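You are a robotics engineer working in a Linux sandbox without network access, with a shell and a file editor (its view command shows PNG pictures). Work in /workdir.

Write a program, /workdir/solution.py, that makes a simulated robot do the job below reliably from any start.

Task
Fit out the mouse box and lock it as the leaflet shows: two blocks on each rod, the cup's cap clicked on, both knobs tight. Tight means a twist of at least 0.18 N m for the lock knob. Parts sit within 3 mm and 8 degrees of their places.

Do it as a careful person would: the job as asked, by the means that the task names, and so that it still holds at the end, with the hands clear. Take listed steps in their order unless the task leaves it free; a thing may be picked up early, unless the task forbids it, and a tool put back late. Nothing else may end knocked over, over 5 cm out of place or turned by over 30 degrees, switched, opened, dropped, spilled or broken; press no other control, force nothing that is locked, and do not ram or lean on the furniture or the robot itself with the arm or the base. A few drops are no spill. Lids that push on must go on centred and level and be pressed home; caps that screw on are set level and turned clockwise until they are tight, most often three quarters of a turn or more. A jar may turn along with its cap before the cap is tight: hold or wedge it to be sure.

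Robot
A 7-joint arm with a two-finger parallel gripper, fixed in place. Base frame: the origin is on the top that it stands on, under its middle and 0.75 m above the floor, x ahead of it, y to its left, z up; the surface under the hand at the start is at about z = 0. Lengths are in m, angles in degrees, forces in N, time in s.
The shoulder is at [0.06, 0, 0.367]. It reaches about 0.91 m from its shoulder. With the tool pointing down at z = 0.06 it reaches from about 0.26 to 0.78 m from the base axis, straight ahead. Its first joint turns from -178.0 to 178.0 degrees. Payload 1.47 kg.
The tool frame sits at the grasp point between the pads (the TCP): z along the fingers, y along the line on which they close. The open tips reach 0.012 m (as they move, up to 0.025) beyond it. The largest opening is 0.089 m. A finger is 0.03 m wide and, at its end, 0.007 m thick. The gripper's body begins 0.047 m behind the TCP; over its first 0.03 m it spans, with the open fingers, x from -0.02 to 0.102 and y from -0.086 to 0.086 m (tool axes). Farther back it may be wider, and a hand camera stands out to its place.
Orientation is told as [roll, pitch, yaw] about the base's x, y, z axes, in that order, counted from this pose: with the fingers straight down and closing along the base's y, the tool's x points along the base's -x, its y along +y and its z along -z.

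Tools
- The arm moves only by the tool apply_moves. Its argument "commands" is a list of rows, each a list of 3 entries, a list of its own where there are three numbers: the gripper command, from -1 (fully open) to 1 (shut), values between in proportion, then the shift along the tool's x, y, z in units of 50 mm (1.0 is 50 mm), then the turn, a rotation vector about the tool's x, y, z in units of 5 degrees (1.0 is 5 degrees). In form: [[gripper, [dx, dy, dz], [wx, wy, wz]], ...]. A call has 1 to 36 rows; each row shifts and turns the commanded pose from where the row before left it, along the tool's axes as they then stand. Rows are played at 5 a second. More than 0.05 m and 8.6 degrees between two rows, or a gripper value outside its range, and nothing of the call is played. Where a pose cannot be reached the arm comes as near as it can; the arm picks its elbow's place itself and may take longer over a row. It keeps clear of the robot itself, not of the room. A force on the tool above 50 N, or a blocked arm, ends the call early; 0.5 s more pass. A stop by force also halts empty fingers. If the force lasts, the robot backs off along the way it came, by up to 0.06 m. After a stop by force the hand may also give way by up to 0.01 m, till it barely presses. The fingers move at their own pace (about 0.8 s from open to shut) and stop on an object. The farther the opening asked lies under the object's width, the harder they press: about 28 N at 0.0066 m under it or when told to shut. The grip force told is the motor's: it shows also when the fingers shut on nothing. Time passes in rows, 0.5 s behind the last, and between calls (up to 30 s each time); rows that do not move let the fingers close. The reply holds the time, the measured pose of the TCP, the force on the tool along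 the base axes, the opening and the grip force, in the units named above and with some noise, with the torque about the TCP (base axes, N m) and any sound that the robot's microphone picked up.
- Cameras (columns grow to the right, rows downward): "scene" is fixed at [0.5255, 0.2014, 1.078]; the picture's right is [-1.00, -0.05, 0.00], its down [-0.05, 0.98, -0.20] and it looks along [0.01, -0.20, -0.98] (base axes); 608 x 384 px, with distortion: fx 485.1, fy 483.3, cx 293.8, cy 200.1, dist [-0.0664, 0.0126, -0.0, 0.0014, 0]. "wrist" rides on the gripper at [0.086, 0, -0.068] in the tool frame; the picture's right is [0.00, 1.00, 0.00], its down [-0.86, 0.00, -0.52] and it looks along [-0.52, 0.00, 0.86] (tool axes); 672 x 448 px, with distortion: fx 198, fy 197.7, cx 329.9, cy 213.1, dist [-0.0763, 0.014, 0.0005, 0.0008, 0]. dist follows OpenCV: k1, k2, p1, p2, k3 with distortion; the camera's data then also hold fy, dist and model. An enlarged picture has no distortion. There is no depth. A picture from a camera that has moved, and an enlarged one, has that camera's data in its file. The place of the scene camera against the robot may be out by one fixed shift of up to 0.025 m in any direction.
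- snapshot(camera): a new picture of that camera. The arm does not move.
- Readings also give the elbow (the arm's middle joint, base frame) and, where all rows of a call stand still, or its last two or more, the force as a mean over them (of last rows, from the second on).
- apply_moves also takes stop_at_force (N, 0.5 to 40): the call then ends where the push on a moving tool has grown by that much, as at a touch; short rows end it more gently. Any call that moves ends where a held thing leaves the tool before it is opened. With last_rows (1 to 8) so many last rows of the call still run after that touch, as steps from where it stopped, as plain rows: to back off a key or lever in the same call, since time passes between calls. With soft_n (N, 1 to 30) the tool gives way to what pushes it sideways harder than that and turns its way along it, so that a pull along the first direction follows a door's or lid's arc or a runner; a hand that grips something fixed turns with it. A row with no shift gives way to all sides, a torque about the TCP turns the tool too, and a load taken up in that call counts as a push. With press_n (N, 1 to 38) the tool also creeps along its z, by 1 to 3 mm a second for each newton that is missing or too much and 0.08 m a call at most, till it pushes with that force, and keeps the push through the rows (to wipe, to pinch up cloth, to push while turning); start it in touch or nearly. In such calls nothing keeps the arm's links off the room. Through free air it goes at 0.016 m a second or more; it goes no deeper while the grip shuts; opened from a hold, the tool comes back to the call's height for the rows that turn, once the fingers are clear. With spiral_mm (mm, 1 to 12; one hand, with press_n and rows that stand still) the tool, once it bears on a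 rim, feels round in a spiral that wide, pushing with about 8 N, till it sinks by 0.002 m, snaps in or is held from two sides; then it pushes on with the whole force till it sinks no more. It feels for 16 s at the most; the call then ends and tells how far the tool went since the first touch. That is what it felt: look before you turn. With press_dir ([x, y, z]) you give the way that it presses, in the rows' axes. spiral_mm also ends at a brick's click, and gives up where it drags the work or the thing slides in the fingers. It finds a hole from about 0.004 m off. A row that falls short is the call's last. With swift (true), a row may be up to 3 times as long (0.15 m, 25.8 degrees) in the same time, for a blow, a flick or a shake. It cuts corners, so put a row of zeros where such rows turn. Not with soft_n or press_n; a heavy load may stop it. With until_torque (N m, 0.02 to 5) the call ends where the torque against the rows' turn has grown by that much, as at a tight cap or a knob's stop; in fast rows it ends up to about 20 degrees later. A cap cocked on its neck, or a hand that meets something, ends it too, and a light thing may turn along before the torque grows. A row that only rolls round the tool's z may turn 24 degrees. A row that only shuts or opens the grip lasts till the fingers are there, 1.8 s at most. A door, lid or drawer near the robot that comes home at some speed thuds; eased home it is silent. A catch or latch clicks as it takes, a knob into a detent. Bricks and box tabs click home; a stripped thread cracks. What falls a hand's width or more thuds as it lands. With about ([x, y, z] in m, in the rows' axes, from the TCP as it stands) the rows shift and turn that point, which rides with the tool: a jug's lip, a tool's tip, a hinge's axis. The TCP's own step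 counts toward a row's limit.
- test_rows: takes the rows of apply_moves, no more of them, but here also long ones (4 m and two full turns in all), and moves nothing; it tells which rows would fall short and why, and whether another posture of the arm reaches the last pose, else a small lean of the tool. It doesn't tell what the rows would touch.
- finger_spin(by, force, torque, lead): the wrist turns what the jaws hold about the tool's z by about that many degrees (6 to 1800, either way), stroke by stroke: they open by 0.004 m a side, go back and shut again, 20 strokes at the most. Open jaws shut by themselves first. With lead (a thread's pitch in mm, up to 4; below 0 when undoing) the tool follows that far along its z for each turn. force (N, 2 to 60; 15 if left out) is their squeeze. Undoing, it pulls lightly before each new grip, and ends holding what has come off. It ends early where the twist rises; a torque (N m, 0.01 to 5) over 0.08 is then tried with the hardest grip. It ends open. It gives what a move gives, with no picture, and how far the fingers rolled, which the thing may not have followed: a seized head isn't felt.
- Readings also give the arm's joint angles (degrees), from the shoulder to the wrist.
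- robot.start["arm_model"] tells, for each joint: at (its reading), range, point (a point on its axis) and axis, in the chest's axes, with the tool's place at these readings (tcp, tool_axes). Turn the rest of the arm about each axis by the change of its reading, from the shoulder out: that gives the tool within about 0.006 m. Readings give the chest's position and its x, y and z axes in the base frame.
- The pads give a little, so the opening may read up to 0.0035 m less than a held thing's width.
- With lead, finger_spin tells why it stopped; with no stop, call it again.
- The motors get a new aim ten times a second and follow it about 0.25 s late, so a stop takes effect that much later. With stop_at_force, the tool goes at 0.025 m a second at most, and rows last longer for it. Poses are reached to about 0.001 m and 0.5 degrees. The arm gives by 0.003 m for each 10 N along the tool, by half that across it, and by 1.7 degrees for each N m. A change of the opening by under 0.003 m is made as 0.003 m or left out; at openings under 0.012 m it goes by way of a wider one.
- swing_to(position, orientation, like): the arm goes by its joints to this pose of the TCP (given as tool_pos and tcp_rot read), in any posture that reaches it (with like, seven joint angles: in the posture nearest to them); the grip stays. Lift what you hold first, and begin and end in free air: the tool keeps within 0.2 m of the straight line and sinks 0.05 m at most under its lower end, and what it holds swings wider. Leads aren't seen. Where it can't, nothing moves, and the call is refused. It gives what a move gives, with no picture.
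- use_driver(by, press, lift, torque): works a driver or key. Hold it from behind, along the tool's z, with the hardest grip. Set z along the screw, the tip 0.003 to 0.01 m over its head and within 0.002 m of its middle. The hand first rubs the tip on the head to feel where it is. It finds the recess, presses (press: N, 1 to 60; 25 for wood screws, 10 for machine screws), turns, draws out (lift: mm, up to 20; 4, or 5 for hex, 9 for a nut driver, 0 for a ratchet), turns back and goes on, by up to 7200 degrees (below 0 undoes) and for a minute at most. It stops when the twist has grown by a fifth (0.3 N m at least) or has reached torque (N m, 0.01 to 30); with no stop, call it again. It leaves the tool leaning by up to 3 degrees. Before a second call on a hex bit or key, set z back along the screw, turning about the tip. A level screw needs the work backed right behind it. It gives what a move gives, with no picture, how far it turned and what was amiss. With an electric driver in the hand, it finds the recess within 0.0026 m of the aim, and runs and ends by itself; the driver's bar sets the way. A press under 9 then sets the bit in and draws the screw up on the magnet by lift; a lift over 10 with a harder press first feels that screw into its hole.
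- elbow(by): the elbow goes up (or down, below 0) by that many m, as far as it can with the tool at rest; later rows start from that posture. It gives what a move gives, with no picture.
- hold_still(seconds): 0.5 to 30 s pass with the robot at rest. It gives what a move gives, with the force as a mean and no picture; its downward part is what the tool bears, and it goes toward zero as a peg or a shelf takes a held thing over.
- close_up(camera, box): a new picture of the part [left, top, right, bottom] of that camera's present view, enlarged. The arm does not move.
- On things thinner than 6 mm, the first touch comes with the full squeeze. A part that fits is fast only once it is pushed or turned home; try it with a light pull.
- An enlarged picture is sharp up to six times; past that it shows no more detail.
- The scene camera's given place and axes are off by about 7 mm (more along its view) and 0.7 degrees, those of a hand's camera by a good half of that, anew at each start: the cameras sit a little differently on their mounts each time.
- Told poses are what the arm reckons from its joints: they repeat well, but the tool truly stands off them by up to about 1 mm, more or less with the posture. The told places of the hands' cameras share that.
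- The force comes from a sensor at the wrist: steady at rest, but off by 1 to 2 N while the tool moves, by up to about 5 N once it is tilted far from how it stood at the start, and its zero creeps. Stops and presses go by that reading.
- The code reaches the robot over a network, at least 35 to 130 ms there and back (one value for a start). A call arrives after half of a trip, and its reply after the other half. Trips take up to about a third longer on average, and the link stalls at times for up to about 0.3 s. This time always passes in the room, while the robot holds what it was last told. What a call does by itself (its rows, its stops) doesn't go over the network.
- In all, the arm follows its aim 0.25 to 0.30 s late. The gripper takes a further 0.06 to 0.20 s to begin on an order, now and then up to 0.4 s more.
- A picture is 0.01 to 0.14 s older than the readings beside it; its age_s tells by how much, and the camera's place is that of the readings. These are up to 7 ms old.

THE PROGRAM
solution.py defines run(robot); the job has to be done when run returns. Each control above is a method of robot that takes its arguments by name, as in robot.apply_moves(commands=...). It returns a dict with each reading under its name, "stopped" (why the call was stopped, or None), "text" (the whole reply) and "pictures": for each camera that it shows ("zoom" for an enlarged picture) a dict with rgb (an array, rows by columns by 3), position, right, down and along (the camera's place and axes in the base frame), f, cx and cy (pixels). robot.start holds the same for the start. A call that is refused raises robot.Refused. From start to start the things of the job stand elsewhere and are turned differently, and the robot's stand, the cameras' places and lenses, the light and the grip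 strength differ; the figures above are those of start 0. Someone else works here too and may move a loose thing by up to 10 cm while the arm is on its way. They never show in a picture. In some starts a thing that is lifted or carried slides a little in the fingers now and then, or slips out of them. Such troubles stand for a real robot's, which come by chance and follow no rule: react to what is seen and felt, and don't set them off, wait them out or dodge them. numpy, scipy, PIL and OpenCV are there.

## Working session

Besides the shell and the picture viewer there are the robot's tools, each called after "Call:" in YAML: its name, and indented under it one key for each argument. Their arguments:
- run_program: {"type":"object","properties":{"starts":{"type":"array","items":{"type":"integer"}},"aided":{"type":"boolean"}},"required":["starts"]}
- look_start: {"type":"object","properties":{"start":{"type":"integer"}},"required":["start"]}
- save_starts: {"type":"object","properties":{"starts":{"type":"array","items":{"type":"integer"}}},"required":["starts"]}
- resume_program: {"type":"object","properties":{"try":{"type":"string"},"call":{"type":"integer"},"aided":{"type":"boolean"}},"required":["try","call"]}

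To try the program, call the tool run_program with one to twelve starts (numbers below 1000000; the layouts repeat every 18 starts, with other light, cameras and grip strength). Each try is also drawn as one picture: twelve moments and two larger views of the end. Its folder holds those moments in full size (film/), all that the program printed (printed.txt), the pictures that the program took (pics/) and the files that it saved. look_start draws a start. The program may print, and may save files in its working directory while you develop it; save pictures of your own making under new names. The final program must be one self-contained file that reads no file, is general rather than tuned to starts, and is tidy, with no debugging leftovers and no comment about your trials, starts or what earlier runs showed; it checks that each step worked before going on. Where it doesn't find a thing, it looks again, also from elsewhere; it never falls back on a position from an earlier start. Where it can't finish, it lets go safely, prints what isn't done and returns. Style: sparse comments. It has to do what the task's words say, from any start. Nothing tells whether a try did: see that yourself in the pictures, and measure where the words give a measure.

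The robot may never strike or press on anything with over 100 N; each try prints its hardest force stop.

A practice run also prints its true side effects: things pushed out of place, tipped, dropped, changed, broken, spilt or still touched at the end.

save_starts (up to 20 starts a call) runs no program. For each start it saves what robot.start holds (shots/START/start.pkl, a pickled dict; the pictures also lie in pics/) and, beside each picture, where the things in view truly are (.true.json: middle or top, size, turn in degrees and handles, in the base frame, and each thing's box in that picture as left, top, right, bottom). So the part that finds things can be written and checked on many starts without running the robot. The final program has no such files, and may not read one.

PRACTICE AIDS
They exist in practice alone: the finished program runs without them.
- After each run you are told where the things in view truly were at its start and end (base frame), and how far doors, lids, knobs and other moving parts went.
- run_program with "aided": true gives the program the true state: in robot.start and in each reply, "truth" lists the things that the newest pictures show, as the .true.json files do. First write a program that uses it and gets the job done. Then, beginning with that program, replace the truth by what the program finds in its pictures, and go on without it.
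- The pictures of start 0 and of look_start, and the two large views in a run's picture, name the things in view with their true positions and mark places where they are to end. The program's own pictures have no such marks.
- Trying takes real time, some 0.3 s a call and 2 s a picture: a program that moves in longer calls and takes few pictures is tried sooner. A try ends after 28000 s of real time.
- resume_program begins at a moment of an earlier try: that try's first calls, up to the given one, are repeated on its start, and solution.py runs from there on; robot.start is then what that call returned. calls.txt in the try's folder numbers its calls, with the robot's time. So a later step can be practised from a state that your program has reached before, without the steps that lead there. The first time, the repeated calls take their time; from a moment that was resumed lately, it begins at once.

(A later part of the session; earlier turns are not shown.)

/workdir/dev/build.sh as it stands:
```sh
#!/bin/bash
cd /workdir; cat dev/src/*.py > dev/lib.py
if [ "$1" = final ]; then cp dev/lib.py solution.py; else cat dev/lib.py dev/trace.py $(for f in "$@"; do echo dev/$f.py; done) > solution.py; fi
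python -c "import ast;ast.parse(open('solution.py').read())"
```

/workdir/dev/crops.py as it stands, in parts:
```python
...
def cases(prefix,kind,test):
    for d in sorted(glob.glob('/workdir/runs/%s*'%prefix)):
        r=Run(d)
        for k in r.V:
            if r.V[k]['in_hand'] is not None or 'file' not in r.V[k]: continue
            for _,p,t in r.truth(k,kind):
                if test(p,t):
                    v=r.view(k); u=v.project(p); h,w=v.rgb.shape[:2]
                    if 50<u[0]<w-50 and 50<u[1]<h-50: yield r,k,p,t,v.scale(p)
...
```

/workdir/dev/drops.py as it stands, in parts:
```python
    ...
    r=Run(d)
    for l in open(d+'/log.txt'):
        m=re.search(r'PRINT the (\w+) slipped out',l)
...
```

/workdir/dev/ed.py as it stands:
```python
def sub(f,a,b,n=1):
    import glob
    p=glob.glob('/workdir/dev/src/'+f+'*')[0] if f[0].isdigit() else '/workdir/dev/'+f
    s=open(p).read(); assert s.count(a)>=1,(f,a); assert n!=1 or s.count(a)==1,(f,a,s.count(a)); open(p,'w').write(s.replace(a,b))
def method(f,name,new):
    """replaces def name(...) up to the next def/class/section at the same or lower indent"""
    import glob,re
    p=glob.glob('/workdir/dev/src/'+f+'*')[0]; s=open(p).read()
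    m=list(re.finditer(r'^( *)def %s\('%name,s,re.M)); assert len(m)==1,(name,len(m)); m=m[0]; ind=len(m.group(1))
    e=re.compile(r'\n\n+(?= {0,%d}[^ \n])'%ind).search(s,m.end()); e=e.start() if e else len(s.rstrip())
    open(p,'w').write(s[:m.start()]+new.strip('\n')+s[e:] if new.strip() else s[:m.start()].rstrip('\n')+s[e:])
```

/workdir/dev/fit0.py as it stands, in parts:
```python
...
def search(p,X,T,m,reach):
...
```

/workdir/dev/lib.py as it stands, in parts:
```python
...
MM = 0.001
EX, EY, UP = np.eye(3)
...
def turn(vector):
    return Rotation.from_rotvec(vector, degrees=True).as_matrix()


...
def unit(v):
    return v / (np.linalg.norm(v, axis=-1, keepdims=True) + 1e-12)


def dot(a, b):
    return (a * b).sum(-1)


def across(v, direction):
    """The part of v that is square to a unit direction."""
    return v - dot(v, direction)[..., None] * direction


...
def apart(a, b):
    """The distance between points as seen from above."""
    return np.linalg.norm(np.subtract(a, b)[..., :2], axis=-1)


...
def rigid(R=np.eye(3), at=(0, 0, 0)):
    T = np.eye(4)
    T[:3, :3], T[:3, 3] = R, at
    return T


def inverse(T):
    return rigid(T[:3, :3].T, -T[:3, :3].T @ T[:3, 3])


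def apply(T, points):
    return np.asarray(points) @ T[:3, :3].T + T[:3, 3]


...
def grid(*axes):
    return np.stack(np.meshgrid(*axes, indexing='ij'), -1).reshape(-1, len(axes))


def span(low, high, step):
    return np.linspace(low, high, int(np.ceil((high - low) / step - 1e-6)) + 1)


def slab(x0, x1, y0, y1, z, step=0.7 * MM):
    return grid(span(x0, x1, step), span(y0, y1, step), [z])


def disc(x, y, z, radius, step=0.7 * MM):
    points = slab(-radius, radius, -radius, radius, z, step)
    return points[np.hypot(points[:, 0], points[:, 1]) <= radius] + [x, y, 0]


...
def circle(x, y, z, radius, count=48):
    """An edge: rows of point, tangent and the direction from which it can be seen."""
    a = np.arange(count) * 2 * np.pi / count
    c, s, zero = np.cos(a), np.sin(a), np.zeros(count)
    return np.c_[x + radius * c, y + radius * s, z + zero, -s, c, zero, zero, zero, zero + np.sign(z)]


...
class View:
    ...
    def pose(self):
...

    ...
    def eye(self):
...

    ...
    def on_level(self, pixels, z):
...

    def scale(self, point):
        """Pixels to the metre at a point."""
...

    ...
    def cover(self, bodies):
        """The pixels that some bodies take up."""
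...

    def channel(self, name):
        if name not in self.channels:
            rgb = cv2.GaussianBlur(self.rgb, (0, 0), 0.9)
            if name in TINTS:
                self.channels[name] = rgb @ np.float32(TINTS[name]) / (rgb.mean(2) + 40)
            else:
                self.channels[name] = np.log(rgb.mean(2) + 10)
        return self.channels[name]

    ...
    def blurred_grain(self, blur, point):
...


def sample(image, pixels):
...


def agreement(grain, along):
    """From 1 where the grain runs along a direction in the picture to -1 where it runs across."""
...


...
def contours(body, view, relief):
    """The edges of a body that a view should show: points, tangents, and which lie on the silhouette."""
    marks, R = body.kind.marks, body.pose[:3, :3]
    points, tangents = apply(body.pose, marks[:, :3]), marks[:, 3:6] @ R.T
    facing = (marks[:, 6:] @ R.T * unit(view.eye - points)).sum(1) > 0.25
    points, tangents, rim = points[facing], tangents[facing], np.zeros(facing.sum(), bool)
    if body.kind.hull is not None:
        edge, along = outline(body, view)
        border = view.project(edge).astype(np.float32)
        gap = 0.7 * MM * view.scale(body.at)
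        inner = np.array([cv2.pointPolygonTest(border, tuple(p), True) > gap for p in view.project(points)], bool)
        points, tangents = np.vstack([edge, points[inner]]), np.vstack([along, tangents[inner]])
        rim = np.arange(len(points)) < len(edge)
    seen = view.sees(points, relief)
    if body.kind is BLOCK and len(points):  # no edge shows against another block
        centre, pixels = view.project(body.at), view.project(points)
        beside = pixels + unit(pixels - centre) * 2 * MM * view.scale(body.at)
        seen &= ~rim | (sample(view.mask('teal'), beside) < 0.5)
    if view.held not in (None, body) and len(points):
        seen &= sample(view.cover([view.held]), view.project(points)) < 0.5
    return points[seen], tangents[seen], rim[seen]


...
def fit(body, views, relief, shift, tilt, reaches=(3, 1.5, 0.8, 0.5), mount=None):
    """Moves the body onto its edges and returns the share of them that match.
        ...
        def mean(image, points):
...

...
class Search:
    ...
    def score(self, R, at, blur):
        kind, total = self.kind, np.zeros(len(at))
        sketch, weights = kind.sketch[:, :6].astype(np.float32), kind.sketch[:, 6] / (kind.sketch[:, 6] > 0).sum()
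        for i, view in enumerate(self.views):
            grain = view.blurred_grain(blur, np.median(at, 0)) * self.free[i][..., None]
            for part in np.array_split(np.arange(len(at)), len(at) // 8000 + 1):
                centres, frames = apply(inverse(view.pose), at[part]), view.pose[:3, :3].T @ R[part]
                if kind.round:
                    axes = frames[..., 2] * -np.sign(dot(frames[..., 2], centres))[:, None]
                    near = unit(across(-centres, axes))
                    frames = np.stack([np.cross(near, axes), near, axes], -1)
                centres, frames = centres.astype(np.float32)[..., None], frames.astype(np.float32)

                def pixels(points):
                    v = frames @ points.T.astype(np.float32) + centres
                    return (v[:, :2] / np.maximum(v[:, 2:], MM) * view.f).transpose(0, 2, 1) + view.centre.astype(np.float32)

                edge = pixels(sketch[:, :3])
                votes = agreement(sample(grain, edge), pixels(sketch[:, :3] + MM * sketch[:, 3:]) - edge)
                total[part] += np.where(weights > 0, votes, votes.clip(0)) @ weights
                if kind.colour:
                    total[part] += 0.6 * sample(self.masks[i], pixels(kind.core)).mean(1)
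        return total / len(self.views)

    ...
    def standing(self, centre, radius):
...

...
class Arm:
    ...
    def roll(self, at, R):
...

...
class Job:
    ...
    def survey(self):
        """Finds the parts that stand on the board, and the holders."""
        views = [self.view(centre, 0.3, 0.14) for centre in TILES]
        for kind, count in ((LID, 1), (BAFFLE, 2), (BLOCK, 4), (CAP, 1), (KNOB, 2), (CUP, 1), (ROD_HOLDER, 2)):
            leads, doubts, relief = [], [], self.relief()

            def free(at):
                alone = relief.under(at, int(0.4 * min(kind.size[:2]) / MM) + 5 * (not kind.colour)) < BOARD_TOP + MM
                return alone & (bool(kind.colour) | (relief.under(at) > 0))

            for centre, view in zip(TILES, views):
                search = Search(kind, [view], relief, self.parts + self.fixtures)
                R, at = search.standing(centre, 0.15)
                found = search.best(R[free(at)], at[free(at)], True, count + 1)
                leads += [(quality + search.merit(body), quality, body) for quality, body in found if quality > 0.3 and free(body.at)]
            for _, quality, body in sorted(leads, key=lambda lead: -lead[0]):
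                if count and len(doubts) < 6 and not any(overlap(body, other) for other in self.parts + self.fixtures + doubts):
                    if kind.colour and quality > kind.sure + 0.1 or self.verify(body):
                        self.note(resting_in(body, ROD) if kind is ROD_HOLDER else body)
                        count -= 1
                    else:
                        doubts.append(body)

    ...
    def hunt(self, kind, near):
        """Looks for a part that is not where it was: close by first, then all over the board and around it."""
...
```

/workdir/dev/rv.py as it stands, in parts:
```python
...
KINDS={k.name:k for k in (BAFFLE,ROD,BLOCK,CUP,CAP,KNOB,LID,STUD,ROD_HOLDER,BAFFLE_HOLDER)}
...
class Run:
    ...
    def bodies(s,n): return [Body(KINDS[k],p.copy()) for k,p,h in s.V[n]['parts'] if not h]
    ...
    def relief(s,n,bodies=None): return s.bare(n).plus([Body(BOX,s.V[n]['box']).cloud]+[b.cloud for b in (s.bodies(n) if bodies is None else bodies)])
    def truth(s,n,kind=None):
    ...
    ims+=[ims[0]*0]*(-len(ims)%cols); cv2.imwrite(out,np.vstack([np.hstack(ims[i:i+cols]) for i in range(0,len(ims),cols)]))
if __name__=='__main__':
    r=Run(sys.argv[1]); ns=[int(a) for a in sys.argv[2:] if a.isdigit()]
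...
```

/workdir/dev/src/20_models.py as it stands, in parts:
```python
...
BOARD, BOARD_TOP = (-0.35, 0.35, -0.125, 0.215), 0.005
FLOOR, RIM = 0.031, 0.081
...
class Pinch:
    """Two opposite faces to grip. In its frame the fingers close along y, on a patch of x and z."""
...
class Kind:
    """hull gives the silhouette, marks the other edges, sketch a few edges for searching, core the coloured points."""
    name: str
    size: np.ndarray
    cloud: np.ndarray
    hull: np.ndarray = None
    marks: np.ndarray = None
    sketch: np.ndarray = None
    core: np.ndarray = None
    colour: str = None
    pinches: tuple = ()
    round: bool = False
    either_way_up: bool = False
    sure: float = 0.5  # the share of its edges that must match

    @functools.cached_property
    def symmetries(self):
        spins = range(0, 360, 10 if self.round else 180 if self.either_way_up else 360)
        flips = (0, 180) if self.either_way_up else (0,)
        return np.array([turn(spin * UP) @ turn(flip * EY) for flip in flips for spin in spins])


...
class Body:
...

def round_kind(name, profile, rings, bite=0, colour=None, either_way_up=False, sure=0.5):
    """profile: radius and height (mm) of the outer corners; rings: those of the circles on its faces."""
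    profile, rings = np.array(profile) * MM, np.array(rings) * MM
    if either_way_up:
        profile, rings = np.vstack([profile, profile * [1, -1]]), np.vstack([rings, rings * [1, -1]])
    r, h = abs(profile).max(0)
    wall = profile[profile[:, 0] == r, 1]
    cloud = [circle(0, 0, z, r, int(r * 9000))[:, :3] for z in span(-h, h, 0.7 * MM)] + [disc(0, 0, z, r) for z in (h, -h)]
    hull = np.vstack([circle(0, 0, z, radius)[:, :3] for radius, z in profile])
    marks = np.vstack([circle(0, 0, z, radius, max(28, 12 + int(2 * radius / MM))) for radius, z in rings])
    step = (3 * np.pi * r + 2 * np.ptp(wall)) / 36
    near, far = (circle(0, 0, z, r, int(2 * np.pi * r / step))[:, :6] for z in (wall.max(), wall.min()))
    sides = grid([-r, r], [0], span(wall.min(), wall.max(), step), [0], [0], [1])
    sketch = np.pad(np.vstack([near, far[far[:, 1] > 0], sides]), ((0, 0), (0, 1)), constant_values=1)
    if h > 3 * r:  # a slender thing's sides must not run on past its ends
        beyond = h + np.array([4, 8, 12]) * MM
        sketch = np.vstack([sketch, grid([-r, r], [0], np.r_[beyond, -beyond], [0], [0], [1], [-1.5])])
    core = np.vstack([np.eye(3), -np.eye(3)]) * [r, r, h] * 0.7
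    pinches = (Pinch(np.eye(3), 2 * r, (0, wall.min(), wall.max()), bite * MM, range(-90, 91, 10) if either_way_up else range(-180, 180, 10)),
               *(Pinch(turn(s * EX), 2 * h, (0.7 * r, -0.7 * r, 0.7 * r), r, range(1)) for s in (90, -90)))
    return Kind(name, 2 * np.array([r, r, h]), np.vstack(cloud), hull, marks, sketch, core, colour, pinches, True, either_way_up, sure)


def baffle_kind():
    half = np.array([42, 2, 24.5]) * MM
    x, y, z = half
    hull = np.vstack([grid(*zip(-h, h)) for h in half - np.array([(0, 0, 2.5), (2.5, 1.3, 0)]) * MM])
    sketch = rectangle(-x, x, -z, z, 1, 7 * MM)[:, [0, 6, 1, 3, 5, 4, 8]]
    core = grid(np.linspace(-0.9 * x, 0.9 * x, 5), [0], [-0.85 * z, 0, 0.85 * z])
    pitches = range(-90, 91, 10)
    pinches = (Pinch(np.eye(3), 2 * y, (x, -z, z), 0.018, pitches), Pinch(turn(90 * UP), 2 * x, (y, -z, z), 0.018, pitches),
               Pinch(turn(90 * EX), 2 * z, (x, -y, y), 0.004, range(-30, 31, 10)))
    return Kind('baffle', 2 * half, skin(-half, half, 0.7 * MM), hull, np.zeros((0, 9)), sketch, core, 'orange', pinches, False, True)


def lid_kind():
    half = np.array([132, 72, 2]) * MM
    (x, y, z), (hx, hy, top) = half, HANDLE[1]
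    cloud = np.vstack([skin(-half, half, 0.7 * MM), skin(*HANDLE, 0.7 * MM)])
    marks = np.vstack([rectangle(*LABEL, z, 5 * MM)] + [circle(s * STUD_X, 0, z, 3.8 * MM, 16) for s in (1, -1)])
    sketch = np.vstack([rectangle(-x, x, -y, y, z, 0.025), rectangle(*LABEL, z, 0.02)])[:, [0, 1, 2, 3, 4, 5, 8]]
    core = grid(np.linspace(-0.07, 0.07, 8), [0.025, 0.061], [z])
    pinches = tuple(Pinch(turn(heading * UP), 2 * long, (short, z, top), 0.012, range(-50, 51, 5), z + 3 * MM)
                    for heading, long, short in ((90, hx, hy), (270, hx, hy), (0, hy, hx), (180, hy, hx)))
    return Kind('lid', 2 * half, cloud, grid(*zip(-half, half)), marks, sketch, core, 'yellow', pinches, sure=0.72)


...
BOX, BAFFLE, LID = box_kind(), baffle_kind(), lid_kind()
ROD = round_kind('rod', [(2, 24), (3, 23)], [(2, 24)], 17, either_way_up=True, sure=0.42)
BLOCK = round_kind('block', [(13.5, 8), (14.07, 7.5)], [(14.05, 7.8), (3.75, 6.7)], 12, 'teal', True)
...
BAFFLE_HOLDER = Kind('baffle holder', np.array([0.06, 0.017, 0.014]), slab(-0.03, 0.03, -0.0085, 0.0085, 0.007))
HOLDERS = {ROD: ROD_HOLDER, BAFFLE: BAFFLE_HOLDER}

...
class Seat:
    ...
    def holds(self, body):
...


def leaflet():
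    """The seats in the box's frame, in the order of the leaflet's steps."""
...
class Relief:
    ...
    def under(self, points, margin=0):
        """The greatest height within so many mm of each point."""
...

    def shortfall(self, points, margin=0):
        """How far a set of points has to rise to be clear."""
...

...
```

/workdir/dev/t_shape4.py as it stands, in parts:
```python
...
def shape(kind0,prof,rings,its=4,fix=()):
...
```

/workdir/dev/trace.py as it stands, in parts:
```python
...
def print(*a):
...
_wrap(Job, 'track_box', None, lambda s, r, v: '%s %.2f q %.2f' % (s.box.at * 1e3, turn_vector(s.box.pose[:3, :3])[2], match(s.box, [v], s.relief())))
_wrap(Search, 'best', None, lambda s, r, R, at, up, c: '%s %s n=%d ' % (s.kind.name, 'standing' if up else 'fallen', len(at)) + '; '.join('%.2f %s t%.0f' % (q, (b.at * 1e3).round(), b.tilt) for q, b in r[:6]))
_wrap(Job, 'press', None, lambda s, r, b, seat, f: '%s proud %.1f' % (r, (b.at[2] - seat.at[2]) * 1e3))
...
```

View /workdir/dev/out/a.png

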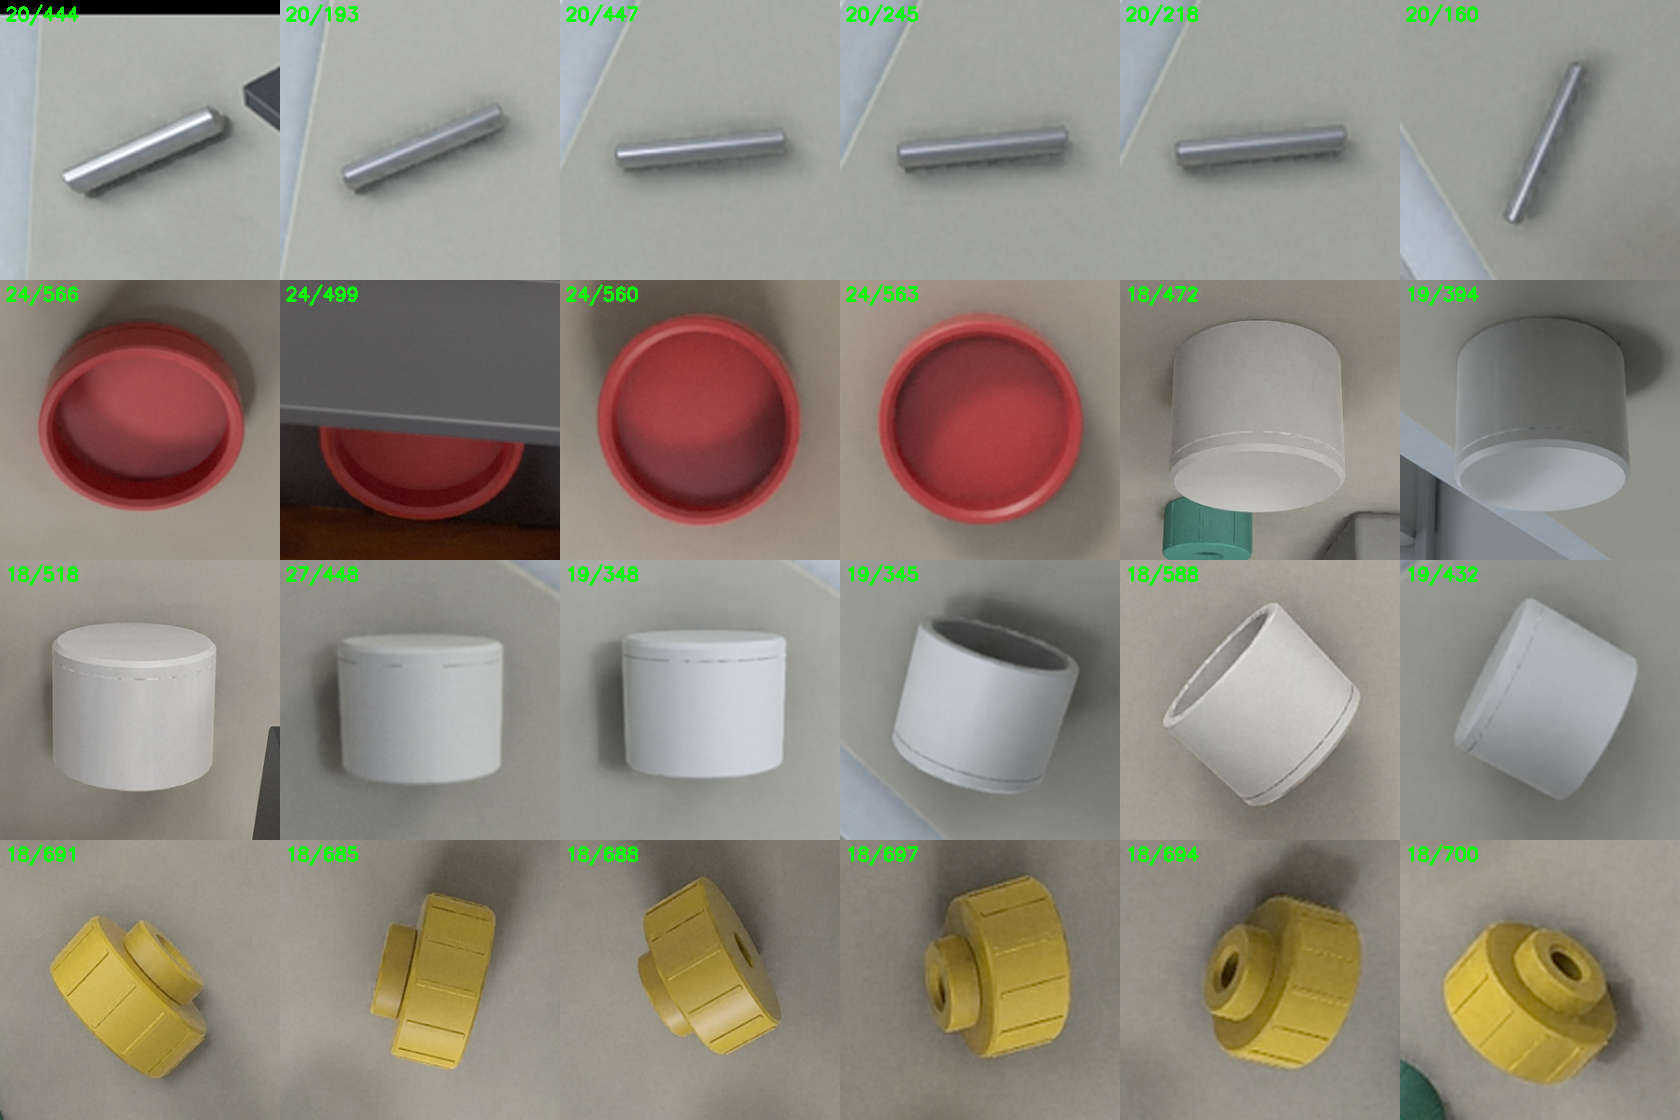

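```bash
cd /workdir && cp -r dev/src dev/src_017 && cat > dev/src/35_search.py <<'E'

# ---------------------------------------------------------------- searching for parts

def batches(count):
    return np.array_split(np.arange(count), count // 6000 + 1)


class Search:
    """Scores many poses of one kind of part near a point against some views, leaving out what is known."""

    def __init__(self, kind, views, relief, known, centre, radius):
        self.kind, self.views, self.relief, self.centre, self.radius = kind, views, relief, centre, radius
        known = [body for body in known if body.kind is kind or not kind.colour and body.kind not in (LID, ROD_HOLDER)]
        self.free = [view.clear * (1 - view.cover(known)) for view in views]
        self.depths = [free * view.depths(relief) for view, free in zip(views, self.free)]
        self.masks = [free * cv2.GaussianBlur(view.gleam(centre) if kind is ROD else view.mask(kind.colour), (0, 0), 1.5)
                      for view, free in zip(views, self.free) if kind.colour or kind is ROD]
        self.random = np.random.default_rng(0)

    def votes(self, R, at, blur):
        """For each pose, how well its edges and its colour agree with what is in sight."""
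        kind, sums = self.kind, np.zeros((2, 2, len(at)))
        sketch, weights = kind.sketch[:, :6].astype(np.float32), kind.sketch[:, 6] / (kind.sketch[:, 6] > 0).sum()
        for i, view in enumerate(self.views):
            grain = np.dstack([view.blurred_grain(blur, self.centre), self.depths[i]])
            colour = np.dstack([self.masks[i], self.depths[i]]) if self.masks else None
            for some in batches(len(at)):
                centres, frames = apply(inverse(view.pose), at[some]), view.pose[:3, :3].T @ R[some]
                if kind.round:
                    axes = frames[..., 2] * -np.sign(dot(frames[..., 2], centres))[:, None]
                    near = unit(across(-centres, axes))
                    frames = np.stack([np.cross(near, axes), near, axes], -1)
                centres, frames = centres.astype(np.float32)[..., None], frames.astype(np.float32)

                def project(points):
                    v = frames @ points.T.astype(np.float32) + centres
                    depth = np.maximum(v[:, 2], 0.01)
                    return (v[:, :2] / depth[:, None] * view.f).transpose(0, 2, 1) + view.centre.astype(np.float32), depth

                pixels, depth = project(sketch[:, :3])
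                values = sample(grain, pixels)
                seen = values[..., 2] > depth - 0.004
                votes = agreement(values, project(sketch[:, :3] + MM * sketch[:, 3:])[0] - pixels) * seen
                sums[0][:, some] += np.where(weights > 0, votes, votes.clip(0)) @ weights, seen @ weights.clip(0)
                if self.masks:
                    pixels, depth = project(kind.core)
                    values = sample(colour, pixels)
                    seen = values[..., 1] > depth - 0.004
                    sums[1][:, some] += (values[..., 0] * seen).mean(1), seen.mean(1)
        return sums[:, 0] / np.maximum(sums[:, 1], 0.3 + 0.25 * len(self.views))

    def score(self, R, at, blur):
        return [1, 0.6] @ self.votes(R, at, blur)

    def merit(self, body):
        return self.score(body.pose[None, :3, :3], body.at[None], 0.6 * MM)[0]

    def quality(self, body, flat):
        """Fits a body to its edges; the share that match, less what speaks against it."""
        share = fit(body, self.views, self.relief, *(((2, 2, 0.1), (0.05, 0.05, 2)) if flat else (2, 4)), (2, 1, 0.6))
        edges, colour = self.votes(body.pose[None, :3, :3], body.at[None], 0.6 * MM)[:, 0]
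        if self.kind.colour or self.kind is ROD and body.tilt > 30:
            share *= min(1, colour / 0.6)
        if self.kind is ROD:
            share *= np.clip(edges / 0.3, 0, 1)
        cloud = body.cloud
        sunk = self.relief.under(cloud) - cloud[:, 2]
        return share - 30 * max(0, -sunk.max() - 0.002) - max(0, (sunk > 0.002).mean() - 0.3) - 0.05 * (not flat)

    def flat(self, tilts=(0,)):
        """Poses that rest flat at some tilts; for a coloured part, only near its colour."""
        kind = self.kind
        spots = disc(*self.centre[:2], 0, self.radius, (2 if kind.round else 8 if kind is LID else 3) * MM)
        spots[:, 2] = np.maximum(self.relief.under(spots), BOARD_TOP * (self.relief.under(spots, 8) > 0))
        spots = spots[(spots[:, 1] > BOARD[2] - 0.015) & (spots[:, 2] < 0.095)]
        coloured = np.full(len(spots), not self.masks)
        for view, mask in zip(self.views, self.masks):
            blobs = cv2.morphologyEx((mask > 0.5).astype(np.uint8), cv2.MORPH_OPEN, None)
            distance = sample(cv2.distanceTransform(1 - blobs, cv2.DIST_L2, 3), view.project(spots + kind.size.min() / 2 * UP))
            coloured |= distance < {LID: 0.05, ROD: 0.002}.get(kind, 0.012) * view.scale(self.centre)
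        poses = []
        for tilt in tilts:
            endwise = kind.round and tilt != 90
            headings = [0] if endwise else range(0, 180 if kind.round or kind.either_way_up else 360, 10 if kind.round else 6)
            at = spots[coloured | (kind is ROD and endwise)]
            for R in turn(np.outer(headings, UP)) @ turn(tilt * EX):
                poses.append((np.tile(R, (len(at), 1, 1)), at - (kind.hull @ R[2]).min() * UP))
        return map(np.concatenate, zip(*poses))

    def askew(self, seats, count=60000):
        """Poses of all sorts that lean on something or stick in a seat."""
        kind, random, poses = self.kind, self.random, []
        cloud = kind.cloud
        probes = np.vstack([cloud[random.integers(len(cloud), size=30)], kind.hull[::len(kind.hull) // 16 + 1]]) * 0.93
        for i, view in enumerate(self.views):
            pixels = grid(*map(np.arange, view.rgb.shape[:2]))[:, ::-1]
            weights = cv2.distanceTransform(np.uint8((self.masks or self.free)[i] > 0.5), cv2.DIST_L2, 3).ravel()
            weights = weights.clip(0, 0.01 * view.scale(self.centre)) ** 2.0
            weights *= apart(view.on_level(pixels, self.centre[2]), self.centre) < self.radius + 0.01
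            for _ in batches(count // len(self.views) * weights.any()) if weights.any() else ():
                through = pixels[random.choice(len(pixels), 6000, p=weights / weights.sum(dtype=float))]
                tilts = np.degrees(np.arccos(random.uniform(0.4 if kind is LID else -1, 1, 6000)))
                spins = np.where(random.random(6000) < 0.5, random.choice([0, 90, 180, 270], 6000), random.uniform(0, 360, 6000))
                R = Rotation.from_euler('zxz', np.c_[spins, tilts, random.uniform(0, 360, 6000)], degrees=True).as_matrix()
                middle, z = R @ kind.core.mean(0), random.uniform(0.01, 0.09, (6000, 1))
                for _ in range(2):
                    at = view.on_level(through, z) - middle
                    at[:, 2] += self.relief.shortfall(probes @ R.transpose(0, 2, 1) + at[:, None], 5 * (kind is LID))
                    z = (at + middle)[:, 2:].clip(0, 0.13)
                poses.append((R, at))
        for seat in seats:
            R = turn(random.normal(0, (12, 12, 3), (6000, 3)) * random.random((6000, 1)) * 2) @ seat.pose[:3, :3]
            foot = seat.at + (random.uniform(0, seat.entry, (6000, 1)) - kind.size[2] / 2) * UP
            poses.append((R, foot + R[..., 2] * kind.size[2] / 2 + random.normal(0, 2 * MM, (6000, 3))))
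        return map(np.concatenate, zip(*poses)) if poses else ((), ())

    def anyhow(self, seats=()):
        """The best matches, however the part may lie."""
        found = self.best(*self.flat(self.kind.rests), True, 4) + self.best(*self.askew(seats), False, 5)
        for _, body in sorted(found, key=lambda lead: -lead[0])[:3 * (self.kind in (CUP, CAP, KNOB))]:
            other = Body(self.kind, body.pose @ rigid(turn(180 * EX)))
            found.append((self.quality(other, abs((body.tilt + 1) % 90 - 1) < 0.5), other))
        return sorted(found, key=lambda lead: -lead[0])

    def best(self, R, at, flat, count):
        """Refines the likeliest poses that lie apart; returns their qualities and bodies, the best first."""
        if not len(at):
            return []
        kind, found = self.kind, []
        coarse, lever = (1.2 if kind.round else 6 if kind is LID else 3) * MM, kind.size.max() / 2
        order = np.argsort(-self.score(R, at, coarse))[:3000]
        cells = np.round(np.c_[at[order] / (5 * coarse), R[order, :, 2] * 3])
        order = order[np.sort(np.unique(cells, axis=0, return_index=True)[1])[:30 if flat else 120]]
        R, at, each = R[order], at[order], np.arange(len(order))
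        for size in coarse * np.array([2, 2, 1.5, 1.5, 1, 1, 0.6, 0.4]):
            noise = self.random.normal(0, size, (2, len(at), 40, 3)) * np.linspace(0, 1, 40)[:, None]
            turns = turn(np.degrees(noise[0] / lever).reshape(-1, 3) * (UP if flat else 1.5)).reshape(-1, 40, 3, 3) @ R[:, None]
            places = at[:, None] + noise[1] * [1, 1, not flat]
            scores = self.score(turns.reshape(-1, 3, 3), places.reshape(-1, 3), size / 2).reshape(-1, 40)
            R, at, scores = (values[each, scores.argmax(1)] for values in (turns, places, scores))
        while len(found) < count and scores.max() > (0.3 if kind.colour else 0.06):
            body = Body(kind, rigid(R[scores.argmax()], at[scores.argmax()]))
            scores[(np.linalg.norm(at - body.at, axis=1) < 0.012) & (R[..., 2] @ body.pose[:3, 2] > 0.95)] = -1
            found.append((self.quality(body, flat), body))
        return sorted(found, key=lambda lead: -lead[0])
E
cat > /tmp/e.py <<'E'
import sys; sys.path.insert(0,'/workdir/dev')
from ed import *
sub('20','''    """hull gives the silhouette, marks the other edges, sketch a few edges for searching, core the coloured points."""''',
'''    """The convex pieces give the silhouette, marks the other edges, sketch a few edges for searching, core the coloured points."""''')
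sub('20','''    hull: np.ndarray = None
''','''    pieces: tuple = ()
''')
sub('20','''    sure: float = 0.5  # the share of its edges that must match
''','''    sure: float = 0.5  # the share of its edges that must match
    rests: tuple = (0, 90)  # the tilts at which it rests on level ground

    @functools.cached_property
    def hull(self):
        return np.vstack(self.pieces)
''')
method('20','round_kind','''
def round_kind(name, profiles, rings, bite=0, either_way_up=False, **more):
    """profiles: radius and height (mm) of the corners of each convex piece; rings: those of the circles on its faces."""
    profiles, rings = [np.array(profile) * MM for profile in profiles], np.array(rings) * MM
    if either_way_up:
        profiles, rings = [np.vstack([profile, profile * [1, -1]]) for profile in profiles], np.vstack([rings, rings * [1, -1]])
    (r, h), cloud = abs(np.vstack(profiles)).max(0), []
    for radius, heights in ((profile[:, 0].max(), profile[:, 1]) for profile in profiles):
        cloud += [circle(0, 0, z, radius, int(radius * 9000))[:, :3] for z in span(heights.min(), heights.max(), 0.7 * MM)]
        cloud += [disc(0, 0, z, radius) for z in (heights.min(), heights.max())]
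    pieces = tuple(np.vstack([circle(0, 0, z, radius)[:, :3] for radius, z in profile]) for profile in profiles)
    marks = np.vstack([circle(0, 0, z, radius, max(28, 12 + int(2 * radius / MM))) for radius, z in rings])
    wall = profiles[0][profiles[0][:, 0] == r, 1]
    step = (3 * np.pi * r + 2 * np.ptp(wall)) / 36
    near, far = (circle(0, 0, z, r, int(2 * np.pi * r / step))[:, :6] for z in (wall.max(), wall.min()))
    sides = grid([-r, r], [0], span(wall.min(), wall.max(), step), [0], [0], [1])
    sketch = np.pad(np.vstack([near, far[far[:, 1] > 0], sides]), ((0, 0), (0, 1)), constant_values=1)
    core = np.vstack([np.eye(3), -np.eye(3)]) * [r, r, h] * 0.7
    if h > 3 * r:  # a slender thing's sides must not run on past its ends
        beyond = h + np.array([4, 8, 12]) * MM
        sketch = np.vstack([sketch, grid([-r, r], [0], np.r_[beyond, -beyond], [0], [0], [1], [-1.5])])
        core = np.outer(np.linspace(-0.85, 0.85, 7), h * UP)
    face = 0.7 * profiles[-1][:, 0].max()
    pitches = range(-90, 91, 10) if either_way_up else range(-180, 180, 10)
    pinches = (Pinch(np.eye(3), 2 * r, (0, wall.min(), wall.max()), bite * MM, pitches),
               *(Pinch(turn(s * EX), 2 * h, (face, -face, face), r, range(1)) for s in (90, -90)))
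    return Kind(name, 2 * np.array([r, r, h]), np.vstack(cloud), pieces, marks, sketch, core, pinches=pinches,
                round=True, either_way_up=either_way_up, **more)
''')
sub('20','0.7 * MM), hull, np.zeros','0.7 * MM), (hull,), np.zeros')
sub('20',"cloud, grid(*zip(-half, half)), marks, sketch, core, 'yellow', pinches, sure=0.72)","cloud, (grid(*zip(-half, half)),), marks, sketch, core, 'yellow', pinches, sure=0.72, rests=(0,))")
s=open('/workdir/dev/src/20_models.py').read()
a=s.index("ROD = round_kind"); b=s.index("HOLDERS =")
s=s[:a]+'''ROD = round_kind('rod', [[(2, 24), (3, 23)]], [(2, 24)], 17, True, sure=0.42)
BLOCK = round_kind('block', [[(13.5, 8), (14.07, 7.5)]], [(14.05, 7.8), (3.75, 6.7)], 12, True, colour='teal')
CUP = round_kind('cup', [[(16.8, 13), (17.1, 12.4), (17.1, -12.2), (16.6, -13)]], [(17.05, 12.9), (14.4, 12.7), (16.4, -13)], 14,
                 rests=(0, 90, 180))
CAP = round_kind('cap', [[(19.2, 5), (19.95, 4.2), (19.95, -4.6), (19.5, -5)]], [(18.9, 5), (17.4, -4.6)], 7,
                 colour='red', rests=(0, 90, 180))
KNOB = round_kind('knob', [[(13.55, 8.5), (14, 8), (14, -3), (13.55, -3.5)], [(8, -3.5), (8, -8.5)]],
                  [(14, 8.5), (3.25, 8.5), (7.8, -8.5), (3.25, -7.5)], 10, colour='yellow', rests=(0, 90, 180))
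STUD = round_kind('stud', [[(2, 8), (3, 7), (3, -8)]], [(2, 8)])
ROD_HOLDER = round_kind('rod holder', [[(8, 7.5), (8.5, 7), (8.5, -7.5)]], [(8.3, 7.3), (4.6, 7.5)])
ROD_HOLDER.sketch = np.vstack([ROD_HOLDER.sketch, ROD.sketch[ROD.sketch[:, 2] > -8 * MM] + np.eye(7)[2] * 16.5 * MM])
BAFFLE_HOLDER = Kind('baffle holder', np.array([0.06, 0.017, 0.014]), slab(-0.03, 0.03, -0.0085, 0.0085, 0.007),
                     (grid([-0.03, 0.03], [-0.0085, 0.0085], [-0.007, 0.007]),))
'''+s[b:]
open('/workdir/dev/src/20_models.py','w').write(s)
sub('35',"axes = frames[..., 2] * -np.sign(dot(frames[..., 2], centres))[:, None]\n",
"axes = frames[..., 2] * -np.sign(dot(frames[..., 2], centres))[:, None]\n                    centres = centres + (frames[..., 2] - axes) * kind.sketch[:, 2].max() * 0\n")
sub('35',"                    centres = centres + (frames[..., 2] - axes) * kind.sketch[:, 2].max() * 0\n","                    centres = centres + (frames[..., 2] - axes) * waist\n")
sub('35',"        for i, view in enumerate(self.views):\n            grain =","        waist = sum(kind.pinches[0].patch[1:]) / 2\n        for i, view in enumerate(self.views):\n            grain =")
sub('30','''    def channel(self, name):''','''    def depths(self, relief):
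        """How far along the camera's axis each pixel's ray gets before it meets the relief."""
        height, width = self.rgb.shape[:2]
        rays = self.rays(grid(np.arange(1.5, height, 4), np.arange(1.5, width, 4))[:, ::-1])
        depths = (np.arange(0.1, -0.004, -0.002) - self.eye[2]) / np.minimum(rays[:, 2:], -0.05)
        points = self.eye + rays[:, None] * depths[..., None]
        first = (relief.under(points) > points[..., 2]).argmax(1)
        return cv2.resize(np.float32(depths[np.arange(len(rays)), first]).reshape(-1, len(np.arange(1.5, width, 4))), (width, height))

    def gleam(self, point):
        """The pixels near a bright line that is no wider than a rod at that point."""
        wide, narrow = (cv2.getStructuringElement(cv2.MORPH_ELLIPSE, (int(size * self.scale(point)) | 1,) * 2) for size in (0.008, 0.003))
        return cv2.dilate(np.float32(cv2.morphologyEx(self.channel('grey'), cv2.MORPH_TOPHAT, wide) > 0.2), narrow)

    def channel(self, name):''')
method('30','outline','''
def borders(body, view):
    """The corners of the silhouette of each of a body's pieces, clockwise in the picture."""
    pieces = (apply(body.pose, piece) for piece in body.kind.pieces)
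    return [piece[cv2.convexHull(view.project(piece).astype(np.float32), returnPoints=False).ravel()] for piece in pieces]


def inset(points, corners, view):
    """How many pixels inside a silhouette some points lie."""
    depths = []
    for border in map(view.project, corners):
        inward = unit(np.roll(border, -1, 0) - border)[:, ::-1] * [-1, 1]
        depths.append((view.project(points) @ inward.T - dot(border, inward)).min(1))
    return np.max(depths, 0)


def outline(corners, view, least, count=90):
    """Points and tangents along a silhouette; each straight edge gets as many as if it had the least length."""
    a, b = np.vstack(corners), np.vstack([np.roll(border, -1, 0) for border in corners])
    lengths = np.linalg.norm(np.cross(b - a, unit(a - view.eye)), axis=1) + 1e-9
    lengths = np.where(lengths > 1.2 * MM, lengths.clip(least), lengths)
    ends = np.cumsum(lengths)
    along = (np.arange(count) + 0.5) * ends[-1] / count
    i = np.searchsorted(ends, along)
    points = b[i] - (b - a)[i] * ((ends[i] - along) / lengths[i])[:, None]
    outer = inset(points, corners, view) < 0.2
    return points[outer], unit(b - a)[i][outer]
''')
sub('30','''    if body.kind.hull is not None:
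        edge, along = outline(body, view)
        border = view.project(edge).astype(np.float32)
        gap = 0.7 * MM * view.scale(body.at)
        inner = np.array([cv2.pointPolygonTest(border, tuple(p), True) > gap for p in view.project(points)], bool)
''','''    if body.kind.pieces:
        corners = borders(body, view)
        edge, along = outline(corners, view, 0.015 * (body.kind is BAFFLE))
        inner = inset(points, corners, view) > 0.7 * MM * view.scale(body.at)
''')
sub('60','''                search = Search(kind, [view], relief, self.parts + self.fixtures)
                R, at = search.standing(centre, 0.15)
''','''                search = Search(kind, [view], relief, self.parts + self.fixtures, centre, 0.15)
                R, at = search.flat()
''')
E
python /tmp/e.py; dev/build.sh drop; cat > dev/t_hunt.py <<'E'
import sys,re; sys.path.insert(0,'/workdir/dev')
from rv import *
from multiprocessing import Pool
def cases(prefix):
    for d in sorted(glob.glob('/workdir/runs/%s*'%prefix)):
        r=Run(d); ns=sorted(r.V)
        for l in open(d+'/log.txt'):
            m=re.search(r"inspect \('(\w+)', array\(\[(.*)\]\), ([\d.]+)\)",l)
            if m:
                n=int(l.split()[0]); vs=[k for k in ns if k>n][:3]; top=[k for k in ns if k<=n and r.V[k]['caller'][-2]=='hunt'][-1:]
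                yield d,m.group(1),np.array(eval('['+m.group(2)+']'))*MM,float(m.group(3)),top+vs
def one(c):
    d,name,p,rad,vs=c; r=Run(d); kind=KINDS[name]; n=vs[-1]; t0=time.time()
    known=r.bodies(n); tr=[(q,t) for k in vs for _,q,t in r.truth(k,kind) if all(np.linalg.norm(q-b.at)>.007 for b in known if b.kind is kind)]
    known=[b for b in known if b.kind is not ROD or b.tilt<10]; rel=r.relief(n,known)
    seats=[replace(s,pose=r.V[n]['box']@s.pose) for s in leaflet() if s.kind is kind]; seats=[s for s in seats if apart(s.at,p)<rad+.03 and not any(s.holds(b) for b in known)]
    p=np.r_[p[:2],min(rel.under(p,5),FLOOR)+.01]
    f=Search(kind,[r.view(k) for k in vs],rel,known,p,max(rad,.045)).anyhow(seats)
    if not tr: return '%s %d %s no truth'%(d[-2:],n,name)
    q,t=min(tr,key=lambda x:apart(x[0],p)); inside=apart(q,p)<max(rad,.045)
    def dt(b): return min(abs(b.tilt-t['tilt']),abs(180-b.tilt-t['tilt']) if kind.either_way_up else 99)
    good=[(s,b) for s,b in f if np.linalg.norm(b.at-q)<.004 and dt(b)<12]; bad=[(s,b) for s,b in f if np.linalg.norm(b.at-q)>.004 or dt(b)>12]
    g=good[0][0] if good else -1; b=bad[0][0] if bad else -1
    ok=(g>b and g>kind.sure) if inside or g>b and g>kind.sure else b<kind.sure
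    return '%s %s %3d %-6s %s true %s t%3d good %.2f %s bad %.2f %s  %.0fs'%('  ' if ok else 'XX',d[-2:],n,name,'in ' if inside else 'out',(q*1e3).round().astype(int),t['tilt'],g,'%s dt%.0f'%(((good[0][1].at-q)*1e3).round(1),dt(good[0][1])) if good else '',b,'%s t%.0f'%((bad[0][1].at*1e3).round().astype(int),bad[0][1].tilt) if bad else '',time.time()-t0)
if __name__=='__main__':
    cv2.setNumThreads(1)
    cs=[c for c in cases(sys.argv[1]) if len(sys.argv)<3 or c[1] in sys.argv[2:]]
    with Pool(int(__import__('os').environ.get('NP',4))) as P: res=P.map(one,cs,1)
    open('/workdir/dev/out/hunt.txt','w').write('\n'.join(res)+'\n'); print(len(res),'cases; wrong',sum(x.startswith('XX') for x in res))
E
nproc; free -g | head -2; export OMP_NUM_THREADS=1 OPENBLAS_NUM_THREADS=1; time python dev/t_hunt.py 017 cup cap knob block; cat dev/out/hunt.txt
```

```text
2
               total        used        free      shared  buff/cache   available
Mem:               3           0           3           0           0           3
61 cases; wrong 3
   18 429 cup    out true [-40  -9  49] t103 good 0.83 [-1.2 -0.2  1.6] dt1 bad 0.65 [-41  -9  51] t77  5s
   18 438 cup    in  true [-40  -9  49] t103 good 0.76 [-0.9 -0.3  1.9] dt0 bad 0.64 [-40  -9  51] t76  4s
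   18 468 cup    in  true [-175  161   17] t180 good 0.78 [-1.  -0.5 -0.4] dt1 bad 0.61 [-176  160   16] t1  4s
   18 506 cup    out true [-175  172   21] t 90 good -1.00  bad 0.37 [-281   78   28] t180  4s
   18 515 cup    in  true [-175  172   21] t 90 good 0.66 [-1.2 -0.8  1.1] dt3 bad 0.40 [-174  168   18] t180  4s
   18 548 cup    in  true [-174  179   17] t  0 good 0.73 [-1.5 -0.6 -0.4] dt1 bad 0.64 [-175  178   18] t180  4s
   18 579 cup    out true [-178  172   21] t 90 good -1.00  bad 0.28 [-283   76   32] t90  4s
   18 588 cup    in  true [-178  172   21] t 90 good 0.58 [-0.3 -1.5  0.6] dt3 bad 0.36 [-174  173   22] t90  4s
   18 667 knob   in  true [-348   34   13] t  0 good 0.76 [-0.8 -1.1  0.7] dt0 bad 0.42 [-349   34   14] t180  4s
   18 691 knob   in  true [-200    5   18] t 90 good 0.81 [-1.  -0.8  0.9] dt1 bad 0.50 [-206    4   19] t90  4s
   18 700 knob   out true [-200    5   18] t 90 good 0.69 [-0.9 -0.8  1.3] dt2 bad 0.29 [-203    4   15] t3  4s
   18 715 knob   out true [-200    5   18] t 90 good -1.00  bad 0.16 [-18  40  93] t0  5s
   18 724 knob   out true [-200    5   18] t 90 good -1.00  bad 0.14 [-70  48  96] t103  4s
   18 736 knob   out true [-200    5   18] t 90 good -1.00  bad 0.12 [-348 -145   35] t86  4s
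   18 748 knob   out true [-200    5   18] t 90 good -1.00  bad 0.17 [18 33 94] t62  4s
   18 763 knob   out true [-200    5   18] t 90 good -1.00  bad 0.24 [68 43 99] t98  4s
   19 270 cup    in  true [ 7  1 48] t 90 good 0.76 [-0.5  0.4 -0.2] dt0 bad 0.43 [ -1 -38  44] t180  4s
   19 279 cup    in  true [ 7  1 48] t 90 good 0.76 [-0.3  0.6 -0.1] dt0 bad 0.35 [  0 -38  44] t180  4s
   19 310 cup    in  true [-158  187   18] t180 good 0.71 [0.2 0.6 0.4] dt1 bad 0.53 [-157  188   19] t1  4s
   19 342 cup    out true [-167  179   22] t 90 good -1.00  bad 0.30 [-258  134   28] t180  4s
   19 351 cup    in  true [-167  179   22] t 90 good 0.76 [-0.3 -0.   0.7] dt0 bad 0.43 [-163  178   22] t90  4s
   19 382 cup    out true [-156  176   18] t180 good -1.00  bad 0.28 [-260  133   28] t180  4s
   19 391 cup    in  true [-156  176   18] t180 good 0.72 [ 0.   0.2 -0.2] dt0 bad 0.57 [-156  176   18] t0  4s
   19 423 cup    out true [-165  179   22] t 90 good -1.00  bad 0.33 [-256  147   28] t180  4s
   19 432 cup    in  true [-165  179   22] t 90 good 0.91 [-0.  0.  0.] dt0 bad 0.41 [-161  178   22] t90  4s
   19 517 knob   in  true [-304   31   14] t  0 good 0.79 [0.  0.9 0.7] dt2 bad 0.36 [-304   32   20] t177  4s
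   20 320 cup    in  true [ 5 -5 49] t 22 good 0.94 [-1.3 -0.8  0.4] dt0 bad 0.84 [ 4 -6 50] t160  4s
   20 366 cap    in  true [-50  36  36] t  0 good 0.88 [-1.2 -0.5  0.6] dt0 bad 0.61 [-52  35  36] t180  4s
   21 373 cup    in  true [-1 -2 47] t 90 good 0.69 [-1.7  1.   2.3] dt6 bad 0.51 [  0 -38  39] t163  4s
   21 383 cup    in  true [-1 -2 47] t 90 good 0.60 [-1.6  1.1  2.7] dt5 bad 0.39 [ -1 -37  35] t161  4s
   21 416 cup    out true [-196   78   17] t  0 good -1.00  bad 0.29 [-256  134   32] t90  4s
   21 425 cup    in  true [-196   78   17] t  0 good 0.84 [-0.5  0.1  1.2] dt0 bad 0.76 [-197   78   18] t180  4s
   21 469 cap    in  true [-142   94    9] t  0 good 0.66 [-0.8  0.9  1.1] dt0 bad 0.47 [-143   95    9] t178  4s
   24 216 block  in  true [ 78 -10  39] t  0 good 0.68 [ 0.2 -1.2  1. ] dt2 bad 0.53 [ 79 -10  42] t13  4s
   24 283 block  in  true [-34 -10  39] t  0 good 0.76 [ 0.  -0.3  1.5] dt2 bad 0.53 [-34  -9  42] t15  4s
   24 295 block  in  true [-34 -10  39] t  0 good 0.76 [-0.  -0.6  1.3] dt1 bad 0.33 [-34 -12  45] t90  4s
   24 307 block  in  true [-34 -10  39] t  0 good 0.77 [-0.1 -0.6  1. ] dt1 bad 0.37 [-34 -12  45] t90  4s
   24 320 block  in  true [-34 -10  39] t  0 good 0.67 [ 0.4 -0.7 -0.2] dt0 bad 0.37 [-33 -12  45] t90  4s
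   24 333 block  in  true [-34 -10  39] t  0 good 0.78 [ 0.1 -0.5  2.2] dt1 bad 0.35 [-34 -12  45] t90  4s
   24 346 block  in  true [-34 -10  39] t  0 good 0.63 [ 0.1 -1.1  2.1] dt9 bad 0.31 [-34 -12  45] t90  4s
   24 359 block  in  true [-34 -10  39] t  0 good 0.62 [ 0.3 -0.5 -0.3] dt0 bad 0.36 [-34 -12  45] t90  4s
   24 372 block  in  true [-34 -10  39] t  0 good 0.64 [ 0.7 -0.5  1.9] dt6 bad 0.34 [-34 -12  45] t90  4s
   24 385 block  in  true [-34 -10  39] t  0 good 0.77 [ 0.3 -0.5  1.9] dt1 bad 0.32 [-33 -12  45] t90  4s
   24 398 block  in  true [-34 -10  39] t  0 good 0.80 [ 0.2 -0.5  1.6] dt1 bad 0.36 [-34 -12  45] t90  4s
   24 423 cup    in  true [-2 -3 49] t 19 good 0.80 [ 0.2 -0.5  0.9] dt0 bad 0.72 [-2 -3 51] t162  4s
XX 24 472 cap    in  true [-64  40  36] t180 good 0.58 [ 0.4 -1.2  2. ] dt5 bad 0.60 [-64  39  40] t13  4s
   24 484 cap    in  true [-64  40  36] t180 good 0.66 [ 0.2 -1.   1.6] dt3 bad 0.64 [-64  39  39] t7  4s
XX 24 496 cap    in  true [-64  40  36] t180 good 0.57 [ 0.1 -1.1  2.2] dt5 bad 0.66 [-64  39  41] t15  4s
   24 563 cap    in  true [-215   10   10] t180 good 0.87 [-0.   0.  -0.2] dt0 bad 0.67 [-215   10   12] t5  4s
XX 24 603 cap    in  true [  0 -41  62] t180 good 0.57 [-0.7 -0.7  2.5] dt10 bad 0.61 [  0 -41  66] t22  4s
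   24 703 knob   in  true [-122   -2  100] t 27 good 0.74 [ 0.3 -0.1  1.4] dt3 bad 0.37 [-123   -4  106] t153  5s
   27 333 block  in  true [-24 114  13] t180 good 0.75 [ 0.2 -0.9 -0.2] dt0 bad 0.54 [-24 114  14] t14  4s
   27 379 cup    in  true [-47  47  48] t 90 good 0.85 [-0.1 -0.2  0.6] dt0 bad 0.30 [-47  50  45] t180  4s
   27 411 cup    in  true [-168  192   18] t180 good 0.77 [ 0.2 -1.7 -0.2] dt0 bad 0.63 [-168  191   18] t0  4s
   27 442 cup    out true [-169  180   22] t 90 good -1.00  bad 0.39 [-263  125   14] t145  4s
   27 451 cup    in  true [-169  180   22] t 90 good 0.91 [ 0.  -0.7  0.2] dt0 bad 0.34 [-166  178   22] t90  4s
   27 483 cup    in  true [-155  174   18] t180 good 0.80 [-0.6 -0.5 -0.2] dt0 bad 0.61 [-156  173   18] t0  4s
   27 515 cup    out true [-164  182   22] t 90 good -1.00  bad 0.31 [-257  135   28] t180  4s
   27 524 cup    in  true [-164  182   22] t 90 good 0.89 [-0.2 -1.4  0.1] dt0 bad 0.31 [-163  179   18] t0  4s
   27 611 knob   in  true [-227   37   17] t 40 good 0.75 [-0.2 -0.8  0.9] dt1 bad 0.43 [-224   34   22] t139  4s
   27 620 knob   in  true [-227   37   17] t 40 good 0.65 [-0.1 -0.9  0.9] dt3 bad 0.41 [-225   35   21] t145  2s
real	1m5.979s
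user	2m6.792s
sys	0m2.089s
```

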